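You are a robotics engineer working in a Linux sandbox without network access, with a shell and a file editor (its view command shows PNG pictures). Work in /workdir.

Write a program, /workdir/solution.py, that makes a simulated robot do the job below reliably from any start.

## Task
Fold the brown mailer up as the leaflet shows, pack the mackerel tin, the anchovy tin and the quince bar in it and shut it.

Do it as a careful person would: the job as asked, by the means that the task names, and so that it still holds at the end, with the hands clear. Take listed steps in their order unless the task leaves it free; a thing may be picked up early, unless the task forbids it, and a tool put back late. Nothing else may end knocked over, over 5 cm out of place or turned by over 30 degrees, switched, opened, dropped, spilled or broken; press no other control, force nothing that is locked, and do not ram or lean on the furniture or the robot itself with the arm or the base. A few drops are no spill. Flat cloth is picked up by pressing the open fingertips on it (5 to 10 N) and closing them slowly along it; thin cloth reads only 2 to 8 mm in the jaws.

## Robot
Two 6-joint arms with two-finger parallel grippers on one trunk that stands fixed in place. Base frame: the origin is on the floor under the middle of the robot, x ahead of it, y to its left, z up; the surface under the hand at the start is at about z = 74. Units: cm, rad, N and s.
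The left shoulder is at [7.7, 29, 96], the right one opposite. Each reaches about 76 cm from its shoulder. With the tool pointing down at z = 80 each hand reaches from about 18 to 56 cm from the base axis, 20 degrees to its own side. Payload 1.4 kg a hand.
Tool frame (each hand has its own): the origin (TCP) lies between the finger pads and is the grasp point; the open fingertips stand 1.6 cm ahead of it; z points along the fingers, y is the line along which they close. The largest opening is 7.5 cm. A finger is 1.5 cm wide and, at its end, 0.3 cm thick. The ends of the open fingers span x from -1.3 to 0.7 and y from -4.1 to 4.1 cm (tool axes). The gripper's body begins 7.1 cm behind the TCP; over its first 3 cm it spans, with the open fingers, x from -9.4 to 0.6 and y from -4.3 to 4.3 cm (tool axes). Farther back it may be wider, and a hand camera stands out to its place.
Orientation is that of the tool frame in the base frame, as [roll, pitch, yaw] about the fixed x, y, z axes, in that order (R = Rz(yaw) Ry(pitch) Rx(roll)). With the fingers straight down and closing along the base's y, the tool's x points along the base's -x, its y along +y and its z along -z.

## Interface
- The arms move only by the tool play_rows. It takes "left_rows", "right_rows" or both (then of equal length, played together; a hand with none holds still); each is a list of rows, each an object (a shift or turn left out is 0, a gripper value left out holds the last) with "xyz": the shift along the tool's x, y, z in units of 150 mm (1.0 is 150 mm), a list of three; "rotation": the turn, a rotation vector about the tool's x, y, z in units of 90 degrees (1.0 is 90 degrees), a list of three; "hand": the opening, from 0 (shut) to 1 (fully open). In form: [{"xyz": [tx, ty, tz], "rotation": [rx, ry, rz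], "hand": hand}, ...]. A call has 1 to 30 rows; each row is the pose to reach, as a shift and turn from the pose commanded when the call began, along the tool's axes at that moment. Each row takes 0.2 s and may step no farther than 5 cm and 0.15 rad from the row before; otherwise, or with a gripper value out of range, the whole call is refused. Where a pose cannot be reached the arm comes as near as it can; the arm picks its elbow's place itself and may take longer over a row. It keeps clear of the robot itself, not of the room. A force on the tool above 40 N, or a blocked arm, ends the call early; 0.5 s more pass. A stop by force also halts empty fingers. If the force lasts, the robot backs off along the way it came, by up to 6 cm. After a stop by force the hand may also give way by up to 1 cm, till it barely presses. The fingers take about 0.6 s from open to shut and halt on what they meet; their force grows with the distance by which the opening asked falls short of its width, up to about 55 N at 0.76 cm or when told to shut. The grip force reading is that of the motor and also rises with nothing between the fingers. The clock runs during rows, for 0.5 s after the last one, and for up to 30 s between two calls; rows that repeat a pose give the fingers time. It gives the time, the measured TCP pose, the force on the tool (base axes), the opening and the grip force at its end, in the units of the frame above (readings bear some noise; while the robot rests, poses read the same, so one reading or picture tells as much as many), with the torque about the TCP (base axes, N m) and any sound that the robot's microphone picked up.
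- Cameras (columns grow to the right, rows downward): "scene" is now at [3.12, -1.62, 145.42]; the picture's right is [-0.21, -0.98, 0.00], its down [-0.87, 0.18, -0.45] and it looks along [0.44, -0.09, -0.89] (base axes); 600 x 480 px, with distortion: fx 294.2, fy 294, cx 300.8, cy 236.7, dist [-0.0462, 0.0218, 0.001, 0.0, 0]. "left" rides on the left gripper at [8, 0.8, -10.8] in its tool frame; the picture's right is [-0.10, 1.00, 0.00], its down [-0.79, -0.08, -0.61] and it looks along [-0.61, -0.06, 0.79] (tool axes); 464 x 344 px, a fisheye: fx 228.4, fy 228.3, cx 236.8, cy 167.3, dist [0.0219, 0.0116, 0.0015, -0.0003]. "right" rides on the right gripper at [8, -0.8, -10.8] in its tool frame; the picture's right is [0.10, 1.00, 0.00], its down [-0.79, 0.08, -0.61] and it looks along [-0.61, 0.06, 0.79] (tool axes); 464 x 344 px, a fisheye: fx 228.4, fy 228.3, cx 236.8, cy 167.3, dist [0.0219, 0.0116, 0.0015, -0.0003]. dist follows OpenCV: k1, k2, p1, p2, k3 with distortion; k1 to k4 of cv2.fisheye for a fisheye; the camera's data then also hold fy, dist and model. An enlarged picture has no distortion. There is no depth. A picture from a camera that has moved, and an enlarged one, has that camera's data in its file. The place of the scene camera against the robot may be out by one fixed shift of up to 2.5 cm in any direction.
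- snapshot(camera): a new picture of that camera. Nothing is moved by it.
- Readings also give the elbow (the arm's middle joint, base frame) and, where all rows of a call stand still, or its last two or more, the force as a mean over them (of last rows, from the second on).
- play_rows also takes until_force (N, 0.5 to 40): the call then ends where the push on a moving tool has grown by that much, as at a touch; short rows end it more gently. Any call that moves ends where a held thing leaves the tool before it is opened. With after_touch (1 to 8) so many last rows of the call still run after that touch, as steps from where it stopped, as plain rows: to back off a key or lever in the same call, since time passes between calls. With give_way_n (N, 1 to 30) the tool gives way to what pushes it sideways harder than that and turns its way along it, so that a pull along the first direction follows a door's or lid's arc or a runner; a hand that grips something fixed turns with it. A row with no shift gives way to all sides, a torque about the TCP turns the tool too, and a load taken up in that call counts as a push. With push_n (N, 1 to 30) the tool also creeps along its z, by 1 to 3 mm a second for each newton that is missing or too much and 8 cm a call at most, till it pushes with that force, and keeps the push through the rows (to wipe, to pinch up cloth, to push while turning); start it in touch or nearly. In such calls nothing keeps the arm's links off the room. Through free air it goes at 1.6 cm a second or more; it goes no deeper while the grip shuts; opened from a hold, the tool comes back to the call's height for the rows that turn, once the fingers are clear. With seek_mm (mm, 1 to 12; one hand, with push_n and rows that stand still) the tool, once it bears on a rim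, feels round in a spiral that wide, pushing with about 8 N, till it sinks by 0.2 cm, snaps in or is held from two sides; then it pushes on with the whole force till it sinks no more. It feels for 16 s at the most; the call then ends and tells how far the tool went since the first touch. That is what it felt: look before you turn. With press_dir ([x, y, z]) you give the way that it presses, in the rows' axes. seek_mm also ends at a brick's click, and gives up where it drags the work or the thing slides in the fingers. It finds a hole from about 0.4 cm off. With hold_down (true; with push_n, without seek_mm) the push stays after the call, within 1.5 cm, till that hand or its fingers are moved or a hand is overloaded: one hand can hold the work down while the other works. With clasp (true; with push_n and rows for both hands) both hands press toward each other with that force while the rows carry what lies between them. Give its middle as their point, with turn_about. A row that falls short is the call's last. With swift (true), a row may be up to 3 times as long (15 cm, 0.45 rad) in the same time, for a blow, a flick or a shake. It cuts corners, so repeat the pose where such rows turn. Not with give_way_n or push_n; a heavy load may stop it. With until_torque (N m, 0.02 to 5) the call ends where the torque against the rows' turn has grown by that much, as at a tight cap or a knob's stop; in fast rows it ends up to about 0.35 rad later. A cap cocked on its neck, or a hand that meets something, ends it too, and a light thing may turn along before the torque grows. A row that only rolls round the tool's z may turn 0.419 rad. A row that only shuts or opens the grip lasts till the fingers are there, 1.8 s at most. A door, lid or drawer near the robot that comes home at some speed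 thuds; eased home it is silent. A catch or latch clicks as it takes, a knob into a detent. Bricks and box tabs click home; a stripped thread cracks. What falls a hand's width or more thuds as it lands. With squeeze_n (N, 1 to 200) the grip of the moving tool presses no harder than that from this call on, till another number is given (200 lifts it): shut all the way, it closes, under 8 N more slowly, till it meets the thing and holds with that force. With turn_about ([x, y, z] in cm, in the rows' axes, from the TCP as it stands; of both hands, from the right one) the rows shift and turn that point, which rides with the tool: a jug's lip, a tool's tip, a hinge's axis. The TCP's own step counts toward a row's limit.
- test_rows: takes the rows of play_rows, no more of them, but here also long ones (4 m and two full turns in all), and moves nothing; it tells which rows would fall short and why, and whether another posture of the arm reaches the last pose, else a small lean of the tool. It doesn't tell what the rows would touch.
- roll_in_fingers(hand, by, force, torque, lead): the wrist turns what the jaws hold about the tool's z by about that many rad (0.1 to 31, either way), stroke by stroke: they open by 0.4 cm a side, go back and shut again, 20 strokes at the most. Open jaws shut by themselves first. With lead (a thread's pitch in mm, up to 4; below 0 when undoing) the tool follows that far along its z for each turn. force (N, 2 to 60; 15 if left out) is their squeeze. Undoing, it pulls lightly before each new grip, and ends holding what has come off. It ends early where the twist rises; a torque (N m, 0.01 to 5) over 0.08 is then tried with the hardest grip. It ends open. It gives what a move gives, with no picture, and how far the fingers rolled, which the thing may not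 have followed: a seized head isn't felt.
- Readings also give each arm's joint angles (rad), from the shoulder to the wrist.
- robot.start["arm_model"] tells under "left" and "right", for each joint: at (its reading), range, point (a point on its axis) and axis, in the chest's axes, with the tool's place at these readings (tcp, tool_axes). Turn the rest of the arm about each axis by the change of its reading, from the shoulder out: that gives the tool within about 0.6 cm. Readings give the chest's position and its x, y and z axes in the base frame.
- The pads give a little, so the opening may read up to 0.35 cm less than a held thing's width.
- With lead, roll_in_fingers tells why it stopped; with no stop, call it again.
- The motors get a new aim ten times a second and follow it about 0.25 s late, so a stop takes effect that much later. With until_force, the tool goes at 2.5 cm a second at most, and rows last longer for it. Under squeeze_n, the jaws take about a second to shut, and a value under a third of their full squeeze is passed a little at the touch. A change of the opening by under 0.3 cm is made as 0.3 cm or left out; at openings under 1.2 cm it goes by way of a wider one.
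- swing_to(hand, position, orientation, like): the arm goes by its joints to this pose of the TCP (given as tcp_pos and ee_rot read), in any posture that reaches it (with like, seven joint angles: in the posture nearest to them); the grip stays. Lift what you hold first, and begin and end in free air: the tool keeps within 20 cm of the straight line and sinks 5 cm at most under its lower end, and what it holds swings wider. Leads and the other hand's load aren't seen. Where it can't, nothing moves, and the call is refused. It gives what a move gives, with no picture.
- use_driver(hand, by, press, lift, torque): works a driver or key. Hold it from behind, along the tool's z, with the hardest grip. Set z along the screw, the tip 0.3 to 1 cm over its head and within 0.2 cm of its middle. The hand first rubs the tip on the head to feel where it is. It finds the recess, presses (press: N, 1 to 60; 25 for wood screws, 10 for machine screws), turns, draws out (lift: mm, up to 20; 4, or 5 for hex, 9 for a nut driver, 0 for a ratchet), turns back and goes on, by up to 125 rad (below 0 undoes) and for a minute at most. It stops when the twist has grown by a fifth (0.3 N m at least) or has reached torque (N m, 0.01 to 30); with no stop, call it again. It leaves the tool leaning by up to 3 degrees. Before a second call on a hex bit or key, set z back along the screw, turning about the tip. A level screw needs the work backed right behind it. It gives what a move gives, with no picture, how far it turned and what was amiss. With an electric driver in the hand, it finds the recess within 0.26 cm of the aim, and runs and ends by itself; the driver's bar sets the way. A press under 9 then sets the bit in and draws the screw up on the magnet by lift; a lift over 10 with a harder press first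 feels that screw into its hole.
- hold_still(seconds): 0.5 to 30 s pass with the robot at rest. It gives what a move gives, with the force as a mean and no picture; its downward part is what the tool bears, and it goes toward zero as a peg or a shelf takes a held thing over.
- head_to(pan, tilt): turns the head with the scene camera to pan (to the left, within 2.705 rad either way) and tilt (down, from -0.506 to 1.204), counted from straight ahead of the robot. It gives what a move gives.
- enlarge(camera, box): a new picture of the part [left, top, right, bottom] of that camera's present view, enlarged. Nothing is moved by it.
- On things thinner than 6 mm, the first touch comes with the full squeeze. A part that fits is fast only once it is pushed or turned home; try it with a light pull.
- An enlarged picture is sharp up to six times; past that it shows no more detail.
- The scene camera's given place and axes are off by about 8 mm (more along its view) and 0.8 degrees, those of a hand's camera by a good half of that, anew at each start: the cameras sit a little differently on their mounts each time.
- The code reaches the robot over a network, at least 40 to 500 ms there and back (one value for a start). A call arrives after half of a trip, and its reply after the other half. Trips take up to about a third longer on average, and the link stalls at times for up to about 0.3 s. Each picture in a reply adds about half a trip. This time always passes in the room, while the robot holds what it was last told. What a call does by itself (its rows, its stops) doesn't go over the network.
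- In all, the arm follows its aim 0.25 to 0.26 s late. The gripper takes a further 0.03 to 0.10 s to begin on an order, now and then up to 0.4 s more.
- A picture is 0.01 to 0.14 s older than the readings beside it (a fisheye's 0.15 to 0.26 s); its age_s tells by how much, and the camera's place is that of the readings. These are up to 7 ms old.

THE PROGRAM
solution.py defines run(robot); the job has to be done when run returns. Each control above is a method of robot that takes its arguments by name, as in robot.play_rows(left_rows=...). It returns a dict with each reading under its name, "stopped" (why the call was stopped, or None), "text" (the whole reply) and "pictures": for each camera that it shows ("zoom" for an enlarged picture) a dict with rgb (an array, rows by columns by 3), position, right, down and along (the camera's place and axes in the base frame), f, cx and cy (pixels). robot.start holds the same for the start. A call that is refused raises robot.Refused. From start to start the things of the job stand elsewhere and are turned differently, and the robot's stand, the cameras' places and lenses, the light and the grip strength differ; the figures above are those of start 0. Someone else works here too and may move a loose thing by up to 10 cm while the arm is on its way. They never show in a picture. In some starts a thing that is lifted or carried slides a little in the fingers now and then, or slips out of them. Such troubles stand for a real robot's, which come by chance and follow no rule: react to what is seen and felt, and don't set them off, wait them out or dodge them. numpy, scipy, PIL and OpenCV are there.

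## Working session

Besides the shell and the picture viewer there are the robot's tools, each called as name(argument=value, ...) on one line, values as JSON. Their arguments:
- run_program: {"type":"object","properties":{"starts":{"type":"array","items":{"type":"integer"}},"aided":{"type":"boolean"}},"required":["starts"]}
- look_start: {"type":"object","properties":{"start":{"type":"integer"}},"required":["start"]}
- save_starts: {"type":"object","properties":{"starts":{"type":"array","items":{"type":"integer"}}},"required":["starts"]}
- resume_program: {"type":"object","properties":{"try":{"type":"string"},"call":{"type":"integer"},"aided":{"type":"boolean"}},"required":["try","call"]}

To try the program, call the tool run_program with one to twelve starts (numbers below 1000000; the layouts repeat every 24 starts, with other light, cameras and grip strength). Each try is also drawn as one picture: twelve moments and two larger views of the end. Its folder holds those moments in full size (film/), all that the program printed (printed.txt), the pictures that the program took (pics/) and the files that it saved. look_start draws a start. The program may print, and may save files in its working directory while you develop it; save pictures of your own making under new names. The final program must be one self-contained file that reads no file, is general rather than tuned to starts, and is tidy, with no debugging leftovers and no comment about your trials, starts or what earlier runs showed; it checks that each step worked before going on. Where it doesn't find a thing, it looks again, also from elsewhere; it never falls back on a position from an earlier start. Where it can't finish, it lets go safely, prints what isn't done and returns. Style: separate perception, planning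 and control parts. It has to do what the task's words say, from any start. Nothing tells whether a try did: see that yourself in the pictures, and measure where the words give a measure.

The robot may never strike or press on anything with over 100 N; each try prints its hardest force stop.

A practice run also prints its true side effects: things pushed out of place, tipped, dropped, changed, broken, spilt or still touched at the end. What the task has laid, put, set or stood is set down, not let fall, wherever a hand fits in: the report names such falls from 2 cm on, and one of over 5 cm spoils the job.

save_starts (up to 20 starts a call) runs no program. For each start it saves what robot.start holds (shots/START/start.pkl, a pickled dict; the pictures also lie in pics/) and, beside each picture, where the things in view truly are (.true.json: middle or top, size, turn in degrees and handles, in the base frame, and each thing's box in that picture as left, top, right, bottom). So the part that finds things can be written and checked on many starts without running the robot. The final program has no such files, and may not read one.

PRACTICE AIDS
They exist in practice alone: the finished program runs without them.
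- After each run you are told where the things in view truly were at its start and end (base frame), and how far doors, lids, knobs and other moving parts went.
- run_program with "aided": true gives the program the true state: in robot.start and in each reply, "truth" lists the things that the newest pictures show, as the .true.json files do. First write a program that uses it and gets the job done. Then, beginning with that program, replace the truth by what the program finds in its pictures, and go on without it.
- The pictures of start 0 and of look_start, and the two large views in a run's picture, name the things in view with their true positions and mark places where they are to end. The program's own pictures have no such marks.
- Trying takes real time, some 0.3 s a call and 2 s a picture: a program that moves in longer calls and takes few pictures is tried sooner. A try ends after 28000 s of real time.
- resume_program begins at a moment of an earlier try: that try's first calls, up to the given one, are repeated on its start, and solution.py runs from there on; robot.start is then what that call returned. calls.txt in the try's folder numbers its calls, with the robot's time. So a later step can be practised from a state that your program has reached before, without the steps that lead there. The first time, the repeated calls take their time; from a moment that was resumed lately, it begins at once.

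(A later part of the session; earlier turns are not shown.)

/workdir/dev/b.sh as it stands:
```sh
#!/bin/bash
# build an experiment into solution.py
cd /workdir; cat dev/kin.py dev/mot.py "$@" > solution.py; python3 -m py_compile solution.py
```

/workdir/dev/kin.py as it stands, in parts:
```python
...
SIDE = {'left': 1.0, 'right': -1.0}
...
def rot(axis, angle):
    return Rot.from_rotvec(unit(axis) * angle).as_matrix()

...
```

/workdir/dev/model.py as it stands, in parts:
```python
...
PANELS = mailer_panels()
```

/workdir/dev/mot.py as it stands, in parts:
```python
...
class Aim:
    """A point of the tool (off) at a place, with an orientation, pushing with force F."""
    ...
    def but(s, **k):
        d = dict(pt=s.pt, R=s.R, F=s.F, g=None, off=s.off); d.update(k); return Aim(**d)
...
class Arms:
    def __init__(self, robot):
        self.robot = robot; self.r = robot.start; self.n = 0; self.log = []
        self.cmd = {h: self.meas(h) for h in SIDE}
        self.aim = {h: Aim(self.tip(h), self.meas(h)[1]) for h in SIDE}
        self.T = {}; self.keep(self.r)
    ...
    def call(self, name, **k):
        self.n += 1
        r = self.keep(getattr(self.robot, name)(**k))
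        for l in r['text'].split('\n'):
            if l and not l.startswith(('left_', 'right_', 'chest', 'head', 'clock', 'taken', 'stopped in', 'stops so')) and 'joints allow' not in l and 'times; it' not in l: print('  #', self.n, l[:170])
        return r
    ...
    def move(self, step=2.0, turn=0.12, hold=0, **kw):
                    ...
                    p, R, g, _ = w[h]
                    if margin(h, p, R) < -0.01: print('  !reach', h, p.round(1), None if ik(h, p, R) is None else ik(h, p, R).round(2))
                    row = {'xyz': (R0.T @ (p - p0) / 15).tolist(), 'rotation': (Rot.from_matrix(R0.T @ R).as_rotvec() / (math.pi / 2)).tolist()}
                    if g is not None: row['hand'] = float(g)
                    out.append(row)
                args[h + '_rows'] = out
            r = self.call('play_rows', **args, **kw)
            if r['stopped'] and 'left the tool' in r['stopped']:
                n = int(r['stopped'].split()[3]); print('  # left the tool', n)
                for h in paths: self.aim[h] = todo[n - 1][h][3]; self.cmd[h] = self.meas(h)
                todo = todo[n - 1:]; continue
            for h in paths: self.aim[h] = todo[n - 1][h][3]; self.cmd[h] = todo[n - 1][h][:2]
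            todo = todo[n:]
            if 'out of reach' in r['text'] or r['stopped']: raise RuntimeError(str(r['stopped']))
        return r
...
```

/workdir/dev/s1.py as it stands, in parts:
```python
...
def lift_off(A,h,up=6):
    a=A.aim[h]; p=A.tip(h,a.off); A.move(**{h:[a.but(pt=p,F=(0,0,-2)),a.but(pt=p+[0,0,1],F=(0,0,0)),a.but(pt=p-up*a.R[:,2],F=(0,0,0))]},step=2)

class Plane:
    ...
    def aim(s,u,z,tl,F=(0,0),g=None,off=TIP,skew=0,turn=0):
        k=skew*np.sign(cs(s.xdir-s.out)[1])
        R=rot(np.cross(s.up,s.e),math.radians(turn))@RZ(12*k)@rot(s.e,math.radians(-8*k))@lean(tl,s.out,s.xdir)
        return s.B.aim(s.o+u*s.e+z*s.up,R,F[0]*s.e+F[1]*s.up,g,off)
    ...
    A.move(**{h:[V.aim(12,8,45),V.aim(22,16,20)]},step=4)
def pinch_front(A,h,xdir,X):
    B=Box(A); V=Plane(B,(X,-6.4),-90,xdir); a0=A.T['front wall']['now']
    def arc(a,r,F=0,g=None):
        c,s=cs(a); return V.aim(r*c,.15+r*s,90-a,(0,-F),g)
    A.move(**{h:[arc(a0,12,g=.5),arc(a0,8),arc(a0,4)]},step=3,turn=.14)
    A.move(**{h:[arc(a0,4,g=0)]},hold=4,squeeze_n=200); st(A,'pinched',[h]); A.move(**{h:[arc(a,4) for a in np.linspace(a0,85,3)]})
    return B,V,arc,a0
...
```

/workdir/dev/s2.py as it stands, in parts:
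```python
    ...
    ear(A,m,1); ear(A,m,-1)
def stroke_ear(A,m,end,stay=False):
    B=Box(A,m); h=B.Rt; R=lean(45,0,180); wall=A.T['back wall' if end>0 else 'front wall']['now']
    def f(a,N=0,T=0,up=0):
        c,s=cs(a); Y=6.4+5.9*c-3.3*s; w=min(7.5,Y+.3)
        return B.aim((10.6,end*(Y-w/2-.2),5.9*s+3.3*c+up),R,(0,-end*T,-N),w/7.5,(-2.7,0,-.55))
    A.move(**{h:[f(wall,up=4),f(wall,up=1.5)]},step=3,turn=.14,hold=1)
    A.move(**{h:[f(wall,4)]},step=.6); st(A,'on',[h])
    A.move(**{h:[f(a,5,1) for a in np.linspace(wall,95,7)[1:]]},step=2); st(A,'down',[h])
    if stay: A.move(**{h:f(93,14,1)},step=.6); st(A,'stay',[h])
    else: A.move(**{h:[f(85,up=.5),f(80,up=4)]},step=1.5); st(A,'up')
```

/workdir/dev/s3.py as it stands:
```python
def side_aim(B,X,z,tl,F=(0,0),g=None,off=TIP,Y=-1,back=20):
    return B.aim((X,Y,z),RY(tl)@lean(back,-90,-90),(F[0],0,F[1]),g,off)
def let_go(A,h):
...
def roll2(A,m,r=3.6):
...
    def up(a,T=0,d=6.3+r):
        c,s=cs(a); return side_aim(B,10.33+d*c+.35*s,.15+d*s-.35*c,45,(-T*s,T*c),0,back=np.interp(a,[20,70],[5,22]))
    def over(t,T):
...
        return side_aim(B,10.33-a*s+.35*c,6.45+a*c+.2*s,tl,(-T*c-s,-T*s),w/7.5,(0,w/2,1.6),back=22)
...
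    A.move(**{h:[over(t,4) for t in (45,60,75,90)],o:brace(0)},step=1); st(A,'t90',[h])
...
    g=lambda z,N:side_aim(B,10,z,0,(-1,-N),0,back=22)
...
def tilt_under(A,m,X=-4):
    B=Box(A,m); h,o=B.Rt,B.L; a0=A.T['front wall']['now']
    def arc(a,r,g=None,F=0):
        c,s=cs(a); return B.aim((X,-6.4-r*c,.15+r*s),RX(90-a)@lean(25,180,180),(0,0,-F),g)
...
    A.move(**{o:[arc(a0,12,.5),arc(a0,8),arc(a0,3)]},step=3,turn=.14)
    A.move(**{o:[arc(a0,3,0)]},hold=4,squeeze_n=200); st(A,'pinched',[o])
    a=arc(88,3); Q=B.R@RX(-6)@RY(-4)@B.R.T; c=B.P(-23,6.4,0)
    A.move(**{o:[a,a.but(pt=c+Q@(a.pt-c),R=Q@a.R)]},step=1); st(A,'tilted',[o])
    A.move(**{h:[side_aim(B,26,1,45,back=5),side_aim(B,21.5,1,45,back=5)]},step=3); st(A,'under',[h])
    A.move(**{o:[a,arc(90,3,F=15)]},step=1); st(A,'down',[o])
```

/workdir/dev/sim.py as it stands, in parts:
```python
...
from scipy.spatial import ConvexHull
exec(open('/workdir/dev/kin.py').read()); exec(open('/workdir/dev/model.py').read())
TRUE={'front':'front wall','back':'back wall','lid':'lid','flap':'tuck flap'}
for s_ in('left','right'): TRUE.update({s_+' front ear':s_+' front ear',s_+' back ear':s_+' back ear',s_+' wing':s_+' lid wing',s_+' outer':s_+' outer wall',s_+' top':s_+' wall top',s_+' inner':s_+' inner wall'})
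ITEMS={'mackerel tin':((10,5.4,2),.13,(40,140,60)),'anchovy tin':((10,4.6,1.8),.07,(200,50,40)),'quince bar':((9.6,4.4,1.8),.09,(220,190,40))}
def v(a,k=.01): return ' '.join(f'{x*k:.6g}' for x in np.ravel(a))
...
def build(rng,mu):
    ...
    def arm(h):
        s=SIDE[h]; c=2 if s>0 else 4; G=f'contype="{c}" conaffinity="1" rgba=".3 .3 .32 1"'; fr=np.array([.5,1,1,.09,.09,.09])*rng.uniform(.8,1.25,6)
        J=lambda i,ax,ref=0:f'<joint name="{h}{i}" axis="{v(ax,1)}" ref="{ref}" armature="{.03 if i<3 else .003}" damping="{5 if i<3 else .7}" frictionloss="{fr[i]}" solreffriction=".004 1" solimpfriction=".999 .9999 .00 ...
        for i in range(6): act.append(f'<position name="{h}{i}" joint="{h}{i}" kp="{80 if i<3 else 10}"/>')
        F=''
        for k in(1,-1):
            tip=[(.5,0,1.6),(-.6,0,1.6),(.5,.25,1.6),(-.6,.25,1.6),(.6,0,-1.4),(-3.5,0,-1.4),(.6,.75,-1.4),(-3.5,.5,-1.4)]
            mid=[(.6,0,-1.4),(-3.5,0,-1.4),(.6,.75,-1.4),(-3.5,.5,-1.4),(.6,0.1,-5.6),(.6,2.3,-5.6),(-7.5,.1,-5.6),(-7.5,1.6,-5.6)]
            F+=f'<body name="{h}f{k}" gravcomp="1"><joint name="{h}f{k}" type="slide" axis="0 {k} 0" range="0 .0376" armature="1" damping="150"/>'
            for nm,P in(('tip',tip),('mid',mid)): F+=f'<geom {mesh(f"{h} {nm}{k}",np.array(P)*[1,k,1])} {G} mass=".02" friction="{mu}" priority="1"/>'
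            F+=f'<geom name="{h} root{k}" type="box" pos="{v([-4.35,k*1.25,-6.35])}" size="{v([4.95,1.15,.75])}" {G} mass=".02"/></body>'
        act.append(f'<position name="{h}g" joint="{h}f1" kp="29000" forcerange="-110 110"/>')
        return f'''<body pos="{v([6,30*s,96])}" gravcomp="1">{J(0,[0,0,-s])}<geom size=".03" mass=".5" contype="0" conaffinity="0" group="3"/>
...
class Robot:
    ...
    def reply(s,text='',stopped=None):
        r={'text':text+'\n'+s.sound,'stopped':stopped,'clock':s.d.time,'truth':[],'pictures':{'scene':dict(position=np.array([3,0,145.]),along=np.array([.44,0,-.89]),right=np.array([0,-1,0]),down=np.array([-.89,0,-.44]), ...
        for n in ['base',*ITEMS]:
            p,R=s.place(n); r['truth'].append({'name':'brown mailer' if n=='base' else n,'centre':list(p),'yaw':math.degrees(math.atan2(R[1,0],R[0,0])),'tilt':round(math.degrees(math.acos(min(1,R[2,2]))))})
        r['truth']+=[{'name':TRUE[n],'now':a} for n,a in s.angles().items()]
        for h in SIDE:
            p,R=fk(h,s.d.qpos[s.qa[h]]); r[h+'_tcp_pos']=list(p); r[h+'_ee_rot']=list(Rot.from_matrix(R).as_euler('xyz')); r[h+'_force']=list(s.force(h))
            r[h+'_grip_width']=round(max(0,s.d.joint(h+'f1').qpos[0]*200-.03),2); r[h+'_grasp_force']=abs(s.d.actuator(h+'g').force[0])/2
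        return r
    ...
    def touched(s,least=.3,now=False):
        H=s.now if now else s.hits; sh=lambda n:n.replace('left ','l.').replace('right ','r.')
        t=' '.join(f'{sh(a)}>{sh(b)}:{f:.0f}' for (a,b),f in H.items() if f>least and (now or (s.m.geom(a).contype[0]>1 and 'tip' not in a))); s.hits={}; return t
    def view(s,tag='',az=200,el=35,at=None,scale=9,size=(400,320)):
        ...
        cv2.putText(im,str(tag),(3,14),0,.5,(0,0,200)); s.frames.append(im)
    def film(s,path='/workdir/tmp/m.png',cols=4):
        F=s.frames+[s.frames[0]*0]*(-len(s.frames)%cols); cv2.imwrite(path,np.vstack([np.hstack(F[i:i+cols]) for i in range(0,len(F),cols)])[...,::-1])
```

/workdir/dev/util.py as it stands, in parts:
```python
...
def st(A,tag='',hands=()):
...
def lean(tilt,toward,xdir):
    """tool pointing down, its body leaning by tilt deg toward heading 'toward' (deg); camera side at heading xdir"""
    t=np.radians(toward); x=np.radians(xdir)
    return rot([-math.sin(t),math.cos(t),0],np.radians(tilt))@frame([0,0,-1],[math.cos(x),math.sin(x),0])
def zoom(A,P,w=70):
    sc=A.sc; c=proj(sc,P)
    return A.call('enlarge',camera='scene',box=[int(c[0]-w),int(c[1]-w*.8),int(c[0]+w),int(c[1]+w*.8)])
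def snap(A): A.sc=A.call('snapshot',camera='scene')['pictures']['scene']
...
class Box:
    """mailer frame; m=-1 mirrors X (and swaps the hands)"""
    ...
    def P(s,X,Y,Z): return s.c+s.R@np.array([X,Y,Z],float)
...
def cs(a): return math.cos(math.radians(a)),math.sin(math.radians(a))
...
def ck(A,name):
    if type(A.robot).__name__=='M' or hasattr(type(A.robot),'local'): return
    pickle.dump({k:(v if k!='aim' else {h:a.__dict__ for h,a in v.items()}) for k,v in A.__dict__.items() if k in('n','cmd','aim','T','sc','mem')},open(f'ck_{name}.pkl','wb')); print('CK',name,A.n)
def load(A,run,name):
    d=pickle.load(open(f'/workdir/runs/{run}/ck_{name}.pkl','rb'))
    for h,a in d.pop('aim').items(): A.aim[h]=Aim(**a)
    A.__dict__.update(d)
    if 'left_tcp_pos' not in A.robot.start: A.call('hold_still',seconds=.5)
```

```bash
cd /workdir
sed -i "s/heard: a click/heard: click, click/" dev/sim.py
python - <<'EOF'
s=open('dev/s3.py').read()
i=s.index("def pre_roll"); j=s.index("def tilt_under")
s=s[:i]+'''def let_go(A,h):
    a=A.aim[h].but(F=(0,0,0)); A.move(**{h:[a,a.but(g=.45),a.but(),a.but(),a.but(pt=a.pt-9*a.R[:,2])]},squeeze_n=200); st(A,'rel')
def roll2(A,m,r=3.6):
    B=Box(A,m); h,o=B.Rt,B.L; held=A.aim[o]; brace=lambda n:held.but(F=B.R@np.array([n,0,-15.]))
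    def up(a,T=0,d=6.3+r):
        c,s=cs(a); return side_aim(B,10.33+d*c+.35*s,.15+d*s-.35*c,45,(-T*s,T*c),0,back=np.interp(a,[20,70],[5,22]))
    def over(t,T):
        c,s=cs(t); tl=45-t/6; w=np.interp(t,[20,60,90],[0,6,6.6]); a=np.interp(t,[30,90],[r,5.4])
        return side_aim(B,10.33-a*s+.35*c,6.45+a*c+.2*s,tl,(-T*c-s,-T*s),w/7.5,(0,w/2,1.6),back=22)
    def down(i,b=4.9):
        c,s=cs(i); tl=30*max(0,70-i)/70; cl,sl=cs(tl); w=(b*c+.85+.1*s)/cl
        return side_aim(B,10.48,6.4-b*s-w*sl,tl,(-2,-4*c),w/7.5,(0,-w/2,1.6),back=22)
    A.move(**{h:[up(a,1.5) for a in (15,30,45,60,75,90)]},step=2); st(A,'upright',[h])
    A.move(**{h:[over(t,T) for t,T in ((0,4),(15,6),(30,5))],o:brace(5)},step=1); st(A,'t30',[h])
    A.move(**{h:[over(t,4) for t in (45,60,75,90)],o:brace(0)},step=1); st(A,'t90',[h])
    A.move(**{h:[down(i) for i in (0,15,30,42,52,60)]},step=.5,turn=.05); st(A,60,[h])
    A.move(**{h:[down(i) for i in (66,70,74,78,82,86)]},hold=1); st(A,86,[h])
def lock(A,m):
    B=Box(A,m); h=B.Rt; clicks=0
    f=lambda z,w=1.6:side_aim(B,10.48,z,0,(-2,0),w/7.5,(0,-w/2,1.6),back=22)
    g=lambda z,N:side_aim(B,10,z,0,(-1,-N),0,back=22)
    for S in (14,12,16,10,14):
        for way in ([g(2,0)]*7,[g(1.3,16),g(1,28),g(1,28),g(1,28)],[g(1.3,0),f(1.3),f(1.3),f(2.2)]):
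            r=A.move(**{h:way},step=.7,squeeze_n=S); clicks+=r['text'].count('click'); st(A,f"S{S} {r[h+'_grasp_force']}",[h])
        if clicks>=2: break
'''+s[j:]
s=s.replace("lift_off(A,o,12); A.move(**{h:side_aim(B,27,9,30,g=0,back=5)},step=4)","A.move(**{h:side_aim(B,27,11,30,g=0,back=5)},step=4)")
open('dev/s3.py','w').write(s)
s=open('dev/s2.py').read()
i=s.index("def square_up"); j=s.index("def stroke_ear"); k=s.index("def side_wall")
open('dev/s2.py','w').write(s[:i]+s[j:k])
s=open('dev/s1.py').read()
i=s.index("def front_press"); j=s.index("def pinch_front")
open('dev/s1.py','w').write(s[:i]+s[j:])
EOF
cat > tmp/t1.py <<'EOF'
import sys,time; sys.path[:0]=['/workdir','/workdir/dev']
import sim,solution; from solution import *
b={'front':(160,86),'back':(160,86)}; b.update({f'{s} {e} ear':(165,86) for s in SIDE for e in('front','back')})
r=sim.Robot(int(sys.argv[1]),(39,0,-90),b,err=int(sys.argv[2]),items={'mackerel tin':(33,46,0),'anchovy tin':(45,48,0),'quince bar':(38,-42,0)}); A=Arms(r); t=time.time()
snap(A)
try: sides(A)
except Exception as e: print(repr(e))
EOF
cat > dev/e1.py <<'EOF'
def sides(A):
    for m in (1,-1):
        tilt_under(A,m); snap(A); roll2(A,m); lock(A,m); B=Box(A,m); let_go(A,B.Rt); let_go(A,B.L); snap(A); ck(A,f'side{m}')
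    A.move(left=Aim([30,30,92],lean(0,0,180)),right=Aim([30,-30,92],lean(0,0,180)),step=4); snap(A); zoom(A,Box(A).P(0,0,8),80); st(A,'end'); ck(A,'box')
def run(robot):
    A=Arms(robot); load(A,'072_start23','str'); snap(A); lift_off(A,'left',12); sides(A)
EOF
dev/b.sh dev/util.py dev/s1.py dev/s2.py dev/s3.py dev/e1.py; python tmp/t1.py 0 0 | cut -c1-130
```

```text
4 pinched box 39.1,-0.2,74.2 -90 t0 F=85 B=84 lfe=86 lbe=86 rfe=86 rbe=86  |l -3.8,-6.7,3.4 F 0.3,0.1,-1.0 w0.25  l.mid1>front:31 
5 tilted box 38.7,0.9,75.3 -89 t7 F=88  |l -3.9,-6.1,5.2 F -0.4,-0.1,3.4 w0.26  l.mid1>front:12 l.mid-1>front:19
6 under box 38.5,1.2,75.1 -89 t7  |r 23.0,-0.7,0.6 F -0.7,0.6,0.3  l.mid1>front:14 l.mid-1>front:20
7 down box 38.8,1.1,74.1 -88 t0 F=91  |l -3.9,-6.4,3.4 F 1.6,0.4,-19.2 w0.25  l.mid1>front:31 l.mid-1>front:21
9 upright box 38.8,1.4,74.2 -88 t0 rfe=90 rbe=89 ro=87 rt=3 ri=3  |r 11.0,-0.7,10.2 F -2.4,0.3,-1.6  l.mid1>front:23 l.mid-1>front
10 t30 ro=90 rt=17 ri=10  |r 9.1,-0.9,9.9 F -5.5,-0.1,-4.3 w1.46  l.mid1>front:42 l.mid-1>front:21
11 t90 B=85 rt=83  |r 5.9,-1.1,6.6 F -4.7,1.0,-7.4 w6.57  l.mid1>front:40 l.mid-1>front:21
12 60 ri=63  |r 10.5,-1.0,2.6 F -1.6,1.4,-6.1 w3.4  l.mid1>front:34 l.mid-1>front:26
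13 86 ri=93  |r 10.5,-1.0,2.4 F -2.6,2.2,-6.8 w1.32  l.mid1>front:16 l.mid-1>front:25 r.mid-1>r.outer:2
  # 14 heard: click, click
14 S14 14.0 rt=86  |r 10.0,-1.0,2.4 F -1.5,0.9,-2.8 w0.93  l.mid1>front:18 l.mid-1>front:28 r.mid-1>r.outer:8 r.mid1>r.inner:2
15 S14 14.0  |r 10.0,-1.2,0.5 F -0.6,-1.0,-24.8 w0.91  l.mid1>front:19 l.mid-1>front:28 r.mid-1>r.outer:14 r.mid1>r.inner:16
16 S14 0.6885315814146082 ri=90  |r 10.5,-1.3,1.4 F -1.2,-1.2,5.0 w1.58  l.mid1>front:19 l.mid-1>front:28 r.mid-1>r.outer:7 r.mid1
17 rel box 38.7,1.2,74.2 -89 t0   l.mid1>front:11 l.mid-1>front:23
18 rel   l.mid1>front:9 l.mid-1>front:20
22 pinched box 39.2,1.2,74.2 -90 t0  |r 4.1,-6.4,3.5 F -1.0,0.2,-2.7 w0.26  r.mid1>front:34 r.mid-1>front:20
23 tilted box 38.3,0.5,75.1 -90 t5  |r 4.2,-6.1,4.9 F 0.9,-0.1,4.7 w0.26  r.mid1>front:17 r.mid-1>front:19
24 under box 38.1,0.1,75.0 -90 t6  |l -22.9,-0.6,0.6 F 1.0,0.4,0.1  r.mid1>front:34 r.mid-1>front:21
25 down box 38.7,0.4,74.2 -91 t0 lo=3 lt=2 li=2  |r 4.1,-6.4,3.5 F -1.6,0.3,-19.2 w0.26  r.mid1>front:30 r.mid-1>front:21
27 upright lfe=90 lbe=89 lo=87  |l -10.9,-0.6,10.1 F 2.4,0.2,-1.3  r.mid1>front:24 r.mid-1>front:19
28 t30 lo=90 lt=20 li=10  |l -8.9,-1.0,9.9 F 5.6,0.2,-4.3 w1.46  r.mid1>front:23 r.mid-1>front:19
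29 t90 lt=83 li=12  |l -5.7,-1.2,6.5 F 4.4,1.0,-7.0 w6.57  r.mid1>front:27 r.mid-1>front:20
30 60 lo=88 lt=86 li=63  |l -10.5,-1.1,2.4 F 1.7,0.9,-4.5 w3.4  r.mid1>front:28 r.mid-1>front:18
  # 31 heard: click, click
31 86 lo=90 li=90  |l -10.5,-1.0,2.1 F 2.4,1.3,-4.3 w1.29  r.mid1>front:10 r.mid-1>front:13 l.mid1>l.outer:2
32 S14 14.0 li=94  |l -10.0,-1.0,2.0 F 1.2,0.1,-0.4 w0.93  r.mid1>front:19 r.mid-1>front:18 l.mid1>l.outer:8 l.mid-1>l.inner:4
33 S14 14.0  |l -10.0,-1.1,0.5 F 0.5,-1.1,-24.5 w0.91  r.mid1>front:19 r.mid-1>front:19 l.mid1>l.outer:9 l.mid-1>l.inner:14
34 S14 0.6757582038229373 li=90  |l -10.5,-1.2,1.6 F 1.3,-0.9,4.3 w1.58  r.mid1>front:18 r.mid-1>front:20 l.mid1>l.outer:7 l.mid-1
35 S12 12.0 li=94  |l -10.0,-1.2,1.6 F 0.7,0.1,2.1 w0.93  r.mid1>front:21 r.mid-1>front:19 l.mid1>l.outer:7 l.mid-1>l.inner:7
36 S12 12.0  |l -10.0,-1.3,0.5 F 0.5,-0.7,-25.0 w0.91  r.mid1>front:19 r.mid-1>front:20 l.mid1>l.outer:7 l.mid-1>l.inner:9
37 S12 0.8638125478529446 li=90  |l -10.5,-1.2,1.5 F 1.2,-1.0,4.7 w1.58  r.mid1>front:19 r.mid-1>front:20 l.mid1>l.outer:7 l.mid-1
38 S16 16.0 li=94  |l -10.0,-1.2,1.5 F 0.7,-0.1,2.5 w0.92  r.mid1>front:21 r.mid-1>front:20 l.mid1>l.outer:10 l.mid-1>l.inner:7
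39 S16 16.0  |l -10.0,-1.2,0.5 F 0.5,-0.8,-25.0 w0.91  r.mid1>front:9 r.mid-1>front:19 l.mid1>l.outer:9 l.mid-1>l.inner:14
40 S16 0.882494900328112 li=90  |l -10.5,-1.1,1.6 F 1.2,-1.0,4.7 w1.58  r.mid1>front:19 r.mid-1>front:28 l.mid1>l.outer:9 l.mid-1>
41 S10 10.0 li=94  |l -10.0,-1.1,1.6 F 0.7,-0.2,2.6 w0.93  r.mid1>front:9 r.mid-1>front:18 l.mid1>l.outer:6 l.mid-1>l.inner:5
42 S10 10.0  |l -10.0,-1.2,0.5 F 0.4,-0.7,-24.9 w0.92  r.mid1>front:20 r.mid-1>front:28 l.mid1>l.outer:8 l.mid-1>l.inner:7
43 S10 0.6954377963360514 li=90  |l -10.5,-1.1,1.6 F 1.2,-1.0,4.5 w1.58  r.mid1>front:29 r.mid-1>front:20 l.mid1>l.outer:5 l.mid-1
44 S14 14.0 li=94  |l -10.0,-1.1,1.6 F 0.7,-0.1,2.4 w0.92  r.mid1>front:12 r.mid-1>front:18 l.mid1>l.outer:8 l.mid-1>l.inner:7
45 S14 14.0  |l -10.0,-1.2,0.5 F 0.4,-0.8,-24.9 w0.91  r.mid1>front:21 r.mid-1>front:19 l.mid1>l.outer:14 l.mid-1>l.inner:21
46 S14 0.783111532326572 li=90  |l -10.5,-1.1,1.6 F 1.1,-1.0,4.6 w1.58  r.mid1>front:28 r.mid-1>front:20 l.mid1>l.outer:8 l.mid-1>
47 rel   r.mid1>front:15 r.mid-1>front:26
48 rel   r.mid1>front:10 r.mid-1>front:20
52 end   
```

```bash
cd /workdir; python - <<'EOF'
s=open('dev/s3.py').read()
s=s.replace("h=B.Rt; clicks=0","h=B.Rt").replace("clicks+=r['text'].count('click'); ","").replace("if clicks>=2","if A.clicks>=2")
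s=s.replace("f=lambda z,w=1.6:side_aim(B,10.48,z,0,(-2,0)","f=lambda z,w=1.6:side_aim(B,10.48,z,0,(-1.5,3*(z>2))")
s=s.replace("    B=Box(A,m); h,o=B.Rt,B.L; held=A.aim[o]; brace=lambda n:held.but(F=B.R@np.array([n,0,-15.]))","    A.clicks=0; B=Box(A,m); h,o=B.Rt,B.L; held=A.aim[o]; brace=lambda n:held.but(F=B.R@np.array([n,0,-15.]))")
open('dev/s3.py','w').write(s)
s=open('dev/mot.py').read()
s=s.replace("self.n = 0;","self.n = self.clicks = 0;").replace("        for l in r['text'].split","        self.clicks += r['text'].count('click')\n        for l in r['text'].split").replace("; print('  # left the tool', n)","")
open('dev/mot.py','w').write(s)
s=open('dev/sim.py').read()
s=s.replace("and 'tip' not in a)","and 'tip' not in a and 'mid' not in a)")
open('dev/sim.py','w').write(s)
EOF
dev/b.sh dev/util.py dev/s1.py dev/s2.py dev/s3.py dev/e1.py; python tmp/t1.py 0 0 | cut -c1-130 | tail -3
```

```text
35 rel   
36 rel   
40 end   
```

resume_program(try="072_start23", call=109, aided=true)

```text
start 23: the program ran to its end; ended at 371 s after 47 calls; force stops 0; side effects: none; picture: runs/080_start23/film.png
truly, at the start (base frame, cm): brown mailer middle [43.9, 2.1, 74.1], turned 170.0 degrees; mackerel tin middle [63.2, 33.2, 75.0], turned 96.0 degrees; brown mailer inside top [43.8, 1.7, 74.3], turned 170.0 degrees; anchovy tin middle [47.4, 36.6, 74.9], turned -20.0 degrees; quince bar middle [51.7, -30.6, 74.9], turned 93.0 degrees; brown mailer right back ear middle [29.5, -4.8, 74.1], turned to 0.0 degrees (shut 90.0, open 0.0); brown mailer right lid wing middle [29.1, -14.6, 74.1], turned to 0.0 degrees (shut 90.0, open 0.0); brown mailer right front ear middle [32.9, 13.7, 74.1], turned to -0.0 degrees (shut 90.0, open 0.0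); brown mailer back wall middle [42.2, -7.3, 74.1], turned to -0.0 degrees (shut 90.0, open 0.0); brown mailer lid middle [40.5, -16.5, 74.1], turned to 0.0 degrees (shut 90.0, open 0.0); brown mailer right outer wall middle [30.6, 4.5, 74.1], turned to -0.0 degrees (shut 90.0, open 0.0); brown mailer right wall top middle [27.2, 5.2, 74.1], turned to 0.0 degrees (shut 90.0, open 0.0); brown mailer right inner wall middle [23.8, 5.8, 74.1], turned to 0.0 degrees (shut 90.0, open 0.0); brown mailer front wall middle [45.6, 11.5, 74.1], turned to 0.0 degrees (shut 90.0, open 0.0); brown mailer tuck flap middle [38.8, -25.4, 74.1], turned to -0.0 degrees (shut 90.0, open 0.0); brown mailer left lid wing middle [51.8, -18.7, 74.1], turned to 0.0 degrees (shut 90.0, open 0.0)
truly, at the end (base frame, cm): brown mailer middle [39.0, 0.1, 74.1], turned -94.0 degrees; mackerel tin middle [63.2, 33.2, 75.0], turned 96.0 degrees; brown mailer inside top [39.4, 0.0, 74.3], turned -94.0 degrees; anchovy tin middle [47.4, 36.6, 74.9], turned -20.0 degrees; quince bar middle [51.7, -30.6, 74.9], turned 93.0 degrees; brown mailer right lid wing middle [44.7, -11.9, 86.8], turned to 0.4 degrees (shut 90.0, open 0.0); brown mailer right wall top middle [38.3, -9.9, 80.5], turned to 80.1 degrees (shut 90.0, open 0.0); brown mailer left wall top middle [39.7, 10.1, 80.5], turned to 80.3 degrees (shut 90.0, open 0.0); brown mailer left lid wing middle [46.3, 11.2, 86.8], turned to 0.0 degrees (shut 90.0, open 0.0); brown mailer left front ear middle [36.2, 10.3, 77.1], turned to 89.6 degrees (shut 90.0, open 0.0); brown mailer right front ear middle [34.9, -9.7, 77.1], turned to 89.6 degrees (shut 90.0, open 0.0); brown mailer right outer wall middle [38.3, -10.3, 77.3], turned to 89.6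 degrees (shut 90.0, open 0.0); brown mailer left outer wall middle [39.7, 10.4, 77.3], turned to 89.6 degrees (shut 90.0, open 0.0); brown mailer right inner wall middle [38.4, -9.6, 77.5], turned to 99.2 degrees (shut 90.0, open 0.0); brown mailer left inner wall middle [39.7, 9.7, 77.5], turned to 98.9 degrees (shut 90.0, open 0.0); brown mailer right back ear middle [41.9, -10.2, 77.2], turned to 89.6 degrees (shut 90.0, open 0.0)
truly, parts that move: brown mailer right back ear turns from 90 (shut) to 0 (open) degrees: 0 at the start, 0 to 90.2 on the way, 89.6 at the end; brown mailer right lid wing turns from 90 (shut) to 0 (open) degrees: 0 at the start, 0 to 0.4 on the way, 0.4 at the end; brown mailer right front ear turns from 90 (shut) to 0 (open) degrees: -0 at the start, -0 to 90.1 on the way, 89.6 at the end; brown mailer back wall turns from 90 (shut) to 0 (open) degrees: -0 at the start, -0 to 88 on the way, 88 at the end; brown mailer lid turns from 90 (shut) to 0 (open) degrees: 0 at the start, -0.2 to 0 on the way, -0.2 at the end; brown mailer right outer wall turns from 90 (shut) to 0 (open) degrees: -0 at the start, -0 to 90.4 on the way, 89.6 at the end; brown mailer right wall top turns from 90 (shut) to 0 (open) degrees: 0 at the start, 0 to 98.5 on the way, 80.1 at the end; brown mailer right inner wall turns from 90 (shut) to 0 (open) degrees: 0 at the start, 0 to 110.3 on the way, 99.2 at the end
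114 pinched box 39.3,0.0,74.2 -92 t0 F=77 B=85 lfe=90 lbe=85 rfe=88 rbe=85  |l -3.9,-7.0,3.5 F 0.7,0.5,-2.3 w0.26
115 tilted box 39.1,0.5,75.4 -92 t7 F=84 lo=2  |l -4.0,-6.3,5.5 F -0.1,-0.3,2.3 w0.26
116 under  |r 22.4,-0.8,0.6 F -1.2,0.3,-0.1
117 down box 39.1,0.7,74.2 -92 t0 F=87 B=83 lo=1 ro=6 rt=3 ri=3  |l -3.9,-6.6,3.6 F 1.7,0.5,-18.9 w0.26
119 upright rbe=89 ro=85 rt=6 ri=5  |r 10.7,-1.4,9.9 F -2.4,0.9,-1.5
120 t30 rfe=90 ro=90 rt=20 ri=13  |r 8.0,-1.7,10.4 F -3.7,1.3,-4.1 w1.51
121 t90 rt=71 ri=22  |r 5.1,-1.5,6.5 F -2.2,0.9,-5.4 w6.66
122 60 B=86 rt=98 ri=50  |r 10.2,-1.5,2.2 F -1.4,1.2,-4.1 w3.35
123 86 rt=75 ri=96  |r 10.0,-1.5,2.2 F -1.7,2.6,-5.2 w1.59
124 S14 13.7  |r 9.6,-1.4,2.2 F -0.4,1.5,-1.6 w1.56
125 S14 13.1 rt=70 ri=106  |r 9.9,-2.3,0.0 F 0.4,-0.7,-23.4 w1.38
126 S14 0.1 ri=108  |r 10.2,-0.9,2.0 F -1.0,-0.4,4.5 w1.61
127 S12 10.5 ri=110  |r 9.8,-0.9,2.0 F -1.3,0.1,-0.4 w0.91
  # 128 heard: click, click
128 S12 11.4 rt=80 ri=100  |r 10.2,-1.6,0.1 F -0.1,-1.5,-23.1 w0.91
129 S12 0.2 B=88  |r 10.2,-0.8,2.1 F -1.1,-0.5,4.2 w1.61
130 rel 
131 rel 
CK side1 132
135 pinched F=88  |r 4.0,-6.3,3.6 F -1.2,0.5,-3.0 w0.23
136 tilted box 38.6,0.2,75.3 -93 t6  |r 4.2,-5.8,5.1 F 0.6,-0.2,3.6 w0.23
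137 under  |l -22.2,-1.1,0.5 F 0.1,0.0,0.7
138 down box 38.9,0.2,74.2 -93 t0 F=91 lo=7 lt=3 li=3  |r 4.1,-6.4,3.4 F -1.2,0.3,-17.8 w0.23
140 upright lbe=89 lo=86 lt=6 li=6  |l -10.6,-1.4,10.0 F 1.7,0.4,-1.2
141 t30 lo=90 lt=21 li=13  |l -8.1,-2.2,10.0 F 3.2,1.0,-3.8 w1.51
142 t90 lt=78  |l -5.1,-1.9,6.2 F 0.7,0.2,-3.6 w6.63
143 60 lt=99 li=49  |l -10.6,-1.8,2.1 F 1.8,1.5,-4.4 w3.33
144 86 lt=76 li=92  |l -10.3,-1.7,2.1 F 1.8,2.5,-4.9 w1.69
145 S14 14.8  |l -9.9,-1.6,2.1 F 0.7,1.3,-1.8 w1.66
146 S14 10.5 lt=70 li=104  |l -10.3,-2.4,-0.2 F -0.1,-1.6,-22.0 w1.48
147 S14 0.4 li=109  |l -10.6,-1.2,1.8 F 1.2,-0.3,5.4 w1.64
148 S12 13.0  |l -10.1,-1.2,1.8 F 1.4,0.3,0.5 w0.91
  # 149 heard: click, click
149 S12 12.7 lt=80 li=100  |l -10.5,-1.9,-0.2 F 0.4,-2.3,-21.2 w0.91
150 S12 0.5  |l -10.6,-1.0,1.9 F 1.3,-0.9,5.6 w1.64
151 rel 
152 rel 
CK side-1 153
156 end 
CK box 156
```

```bash
cd /workdir
cat > tmp/lay.py <<'EOF'
import sys,pickle,json; sys.path[:0]=['/workdir/dev']
from sim import *
ims=[]
for n in range(24):
    L={}
    for cam in('scene','left','right'):
        d=json.load(open(f'/workdir/shots/{n}/pics/000_{cam}.true.json'))
        for t in (d if isinstance(d,list) else d['things']):
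            if t['name'] in ITEMS or t['name']=='brown mailer': L[t['name']]=(*t['centre'][:2],t['yaw'])
    print(n,' '.join(f"{k[0]}:{v[0]:.0f},{v[1]:.0f},{v[2]:.0f}"+(f"(d{math.hypot(v[0]-6,abs(v[1])-30):.0f})" if k in ITEMS else '') for k,v in sorted(L.items(),key=lambda k:'bmaq'.index(k[0][0]))))
    p=pickle.load(open(f'/workdir/shots/{n}/start.pkl','rb'))['pictures']['scene']; k=2.0
    Y,X=np.meshgrid(75-np.arange(300)/k,100-np.arange(180)/k); P=np.stack([X,Y,X*0+74],-1)-p['position']
    z=P@p['along']; a,b=P@p['right']/z,P@p['down']/z; r2=a*a+b*b; g=1+p['dist'][0]*r2+p['dist'][1]*r2*r2
    im=cv2.remap(p['rgb'],(p['f']*a*g+p['cx']).astype('f4'),(p['f']*b*g+p['cy']).astype('f4'),1)
    x,y,yaw=L['brown mailer']; R=rot([0,0,1],math.radians(yaw))[:2,:2]
    for nm,pn in PANELS.items():
        o=np.array(pn[3])@R.T+[x,y]; cv2.polylines(im,[np.stack([(75-o[:,1])*k,(100-o[:,0])*k],1).astype(np.int32)],True,(255,255,0) if nm=='front' else (120,60,0))
    cv2.putText(im,str(n),(3,14),0,.5,(255,0,0),2); ims.append(im)
cv2.imwrite('/workdir/tmp/m.png',np.vstack([np.hstack(ims[i:i+6]) for i in range(0,24,6)])[...,::-1])
EOF
python tmp/lay.py
```

```text
0 b:42,2,-140 m:50,32,-24(d44) a:36,24,-176(d31) q:38,-49,59(d37)
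1 b:55,-10,62 m:49,32,-111(d43) a:51,19,150(d46) q:40,-64,80(d48)
2 b:46,16,-152 m:62,40,116(d57) a:47,51,-124(d46) q:44,-32,-51(d38)
3 b:43,-7,-1 m:51,42,24(d46) a:37,34,171(d31) q:49,-32,-57(d43)
4 b:41,2,-90 m:31,48,-151(d31) a:63,26,11(d57) q:46,-37,110(d40)
5 b:40,-12,-98 m:60,15,-54(d56) a:42,22,-57(d37) q:49,-50,161(d47)
6 b:38,3,-98 m:33,40,178(d28) a:62,25,-158(d57) q:32,-33,-61(d27)
7 b:43,3,-58 m:55,35,-45(d49) a:30,49,98(d30) q:42,-28,-51(d36)
8 b:44,6,-47 m:53,53,-80(d52) a:66,40,6(d61) q:58,-36,4(d53)
9 b:51,-1,128 m:74,9,-155(d71) a:47,28,113(d41) q:53,-44,29(d49)
10 b:44,6,172 m:65,37,-129(d59) a:38,30,-65(d32) q:44,-41,-121(d39)
11 b:48,3,-147 m:50,32,148(d44) a:64,36,128(d58) q:40,-20,61(d35)
12 b:50,-9,9 m:61,25,82(d55) a:38,38,178(d32) q:40,-42,-79(d36)
13 b:49,5,-173 m:52,34,-98(d46) a:30,42,-60(d27) q:38,-33,41(d32)
14 b:40,8,-51 m:51,43,-78(d47) a:36,39,57(d31) q:42,-27,-54(d36)
15 b:40,6,-94 m:36,42,137(d32) a:53,39,-65(d48) q:60,-16,51(d55)
16 b:46,-7,74 m:65,44,-81(d61) a:45,28,-33(d39) q:47,-37,-74(d41)
17 b:39,-6,-131 m:69,30,-154(d63) a:37,20,46(d33) q:51,-40,-132(d46)
18 b:39,2,-79 m:62,30,-73(d56) a:45,39,-103(d40) q:35,-30,-10(d29)
19 b:41,-3,-115 m:36,35,35(d31) a:54,23,-69(d49) q:52,-42,-101(d47)
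20 b:38,6,-111 m:41,43,139(d38) a:31,32,-8(d25) q:54,-20,-65(d49)
21 b:39,13,-90 m:55,34,148(d49) a:42,45,-150(d39) q:55,-18,168(d50)
22 b:35,9,-97 m:57,32,109(d51) a:45,50,-91(d44) q:38,-35,-4(d33)
23 b:44,2,170 m:63,33,96(d57) a:47,37,-20(d42) q:52,-31,93(d46)
```

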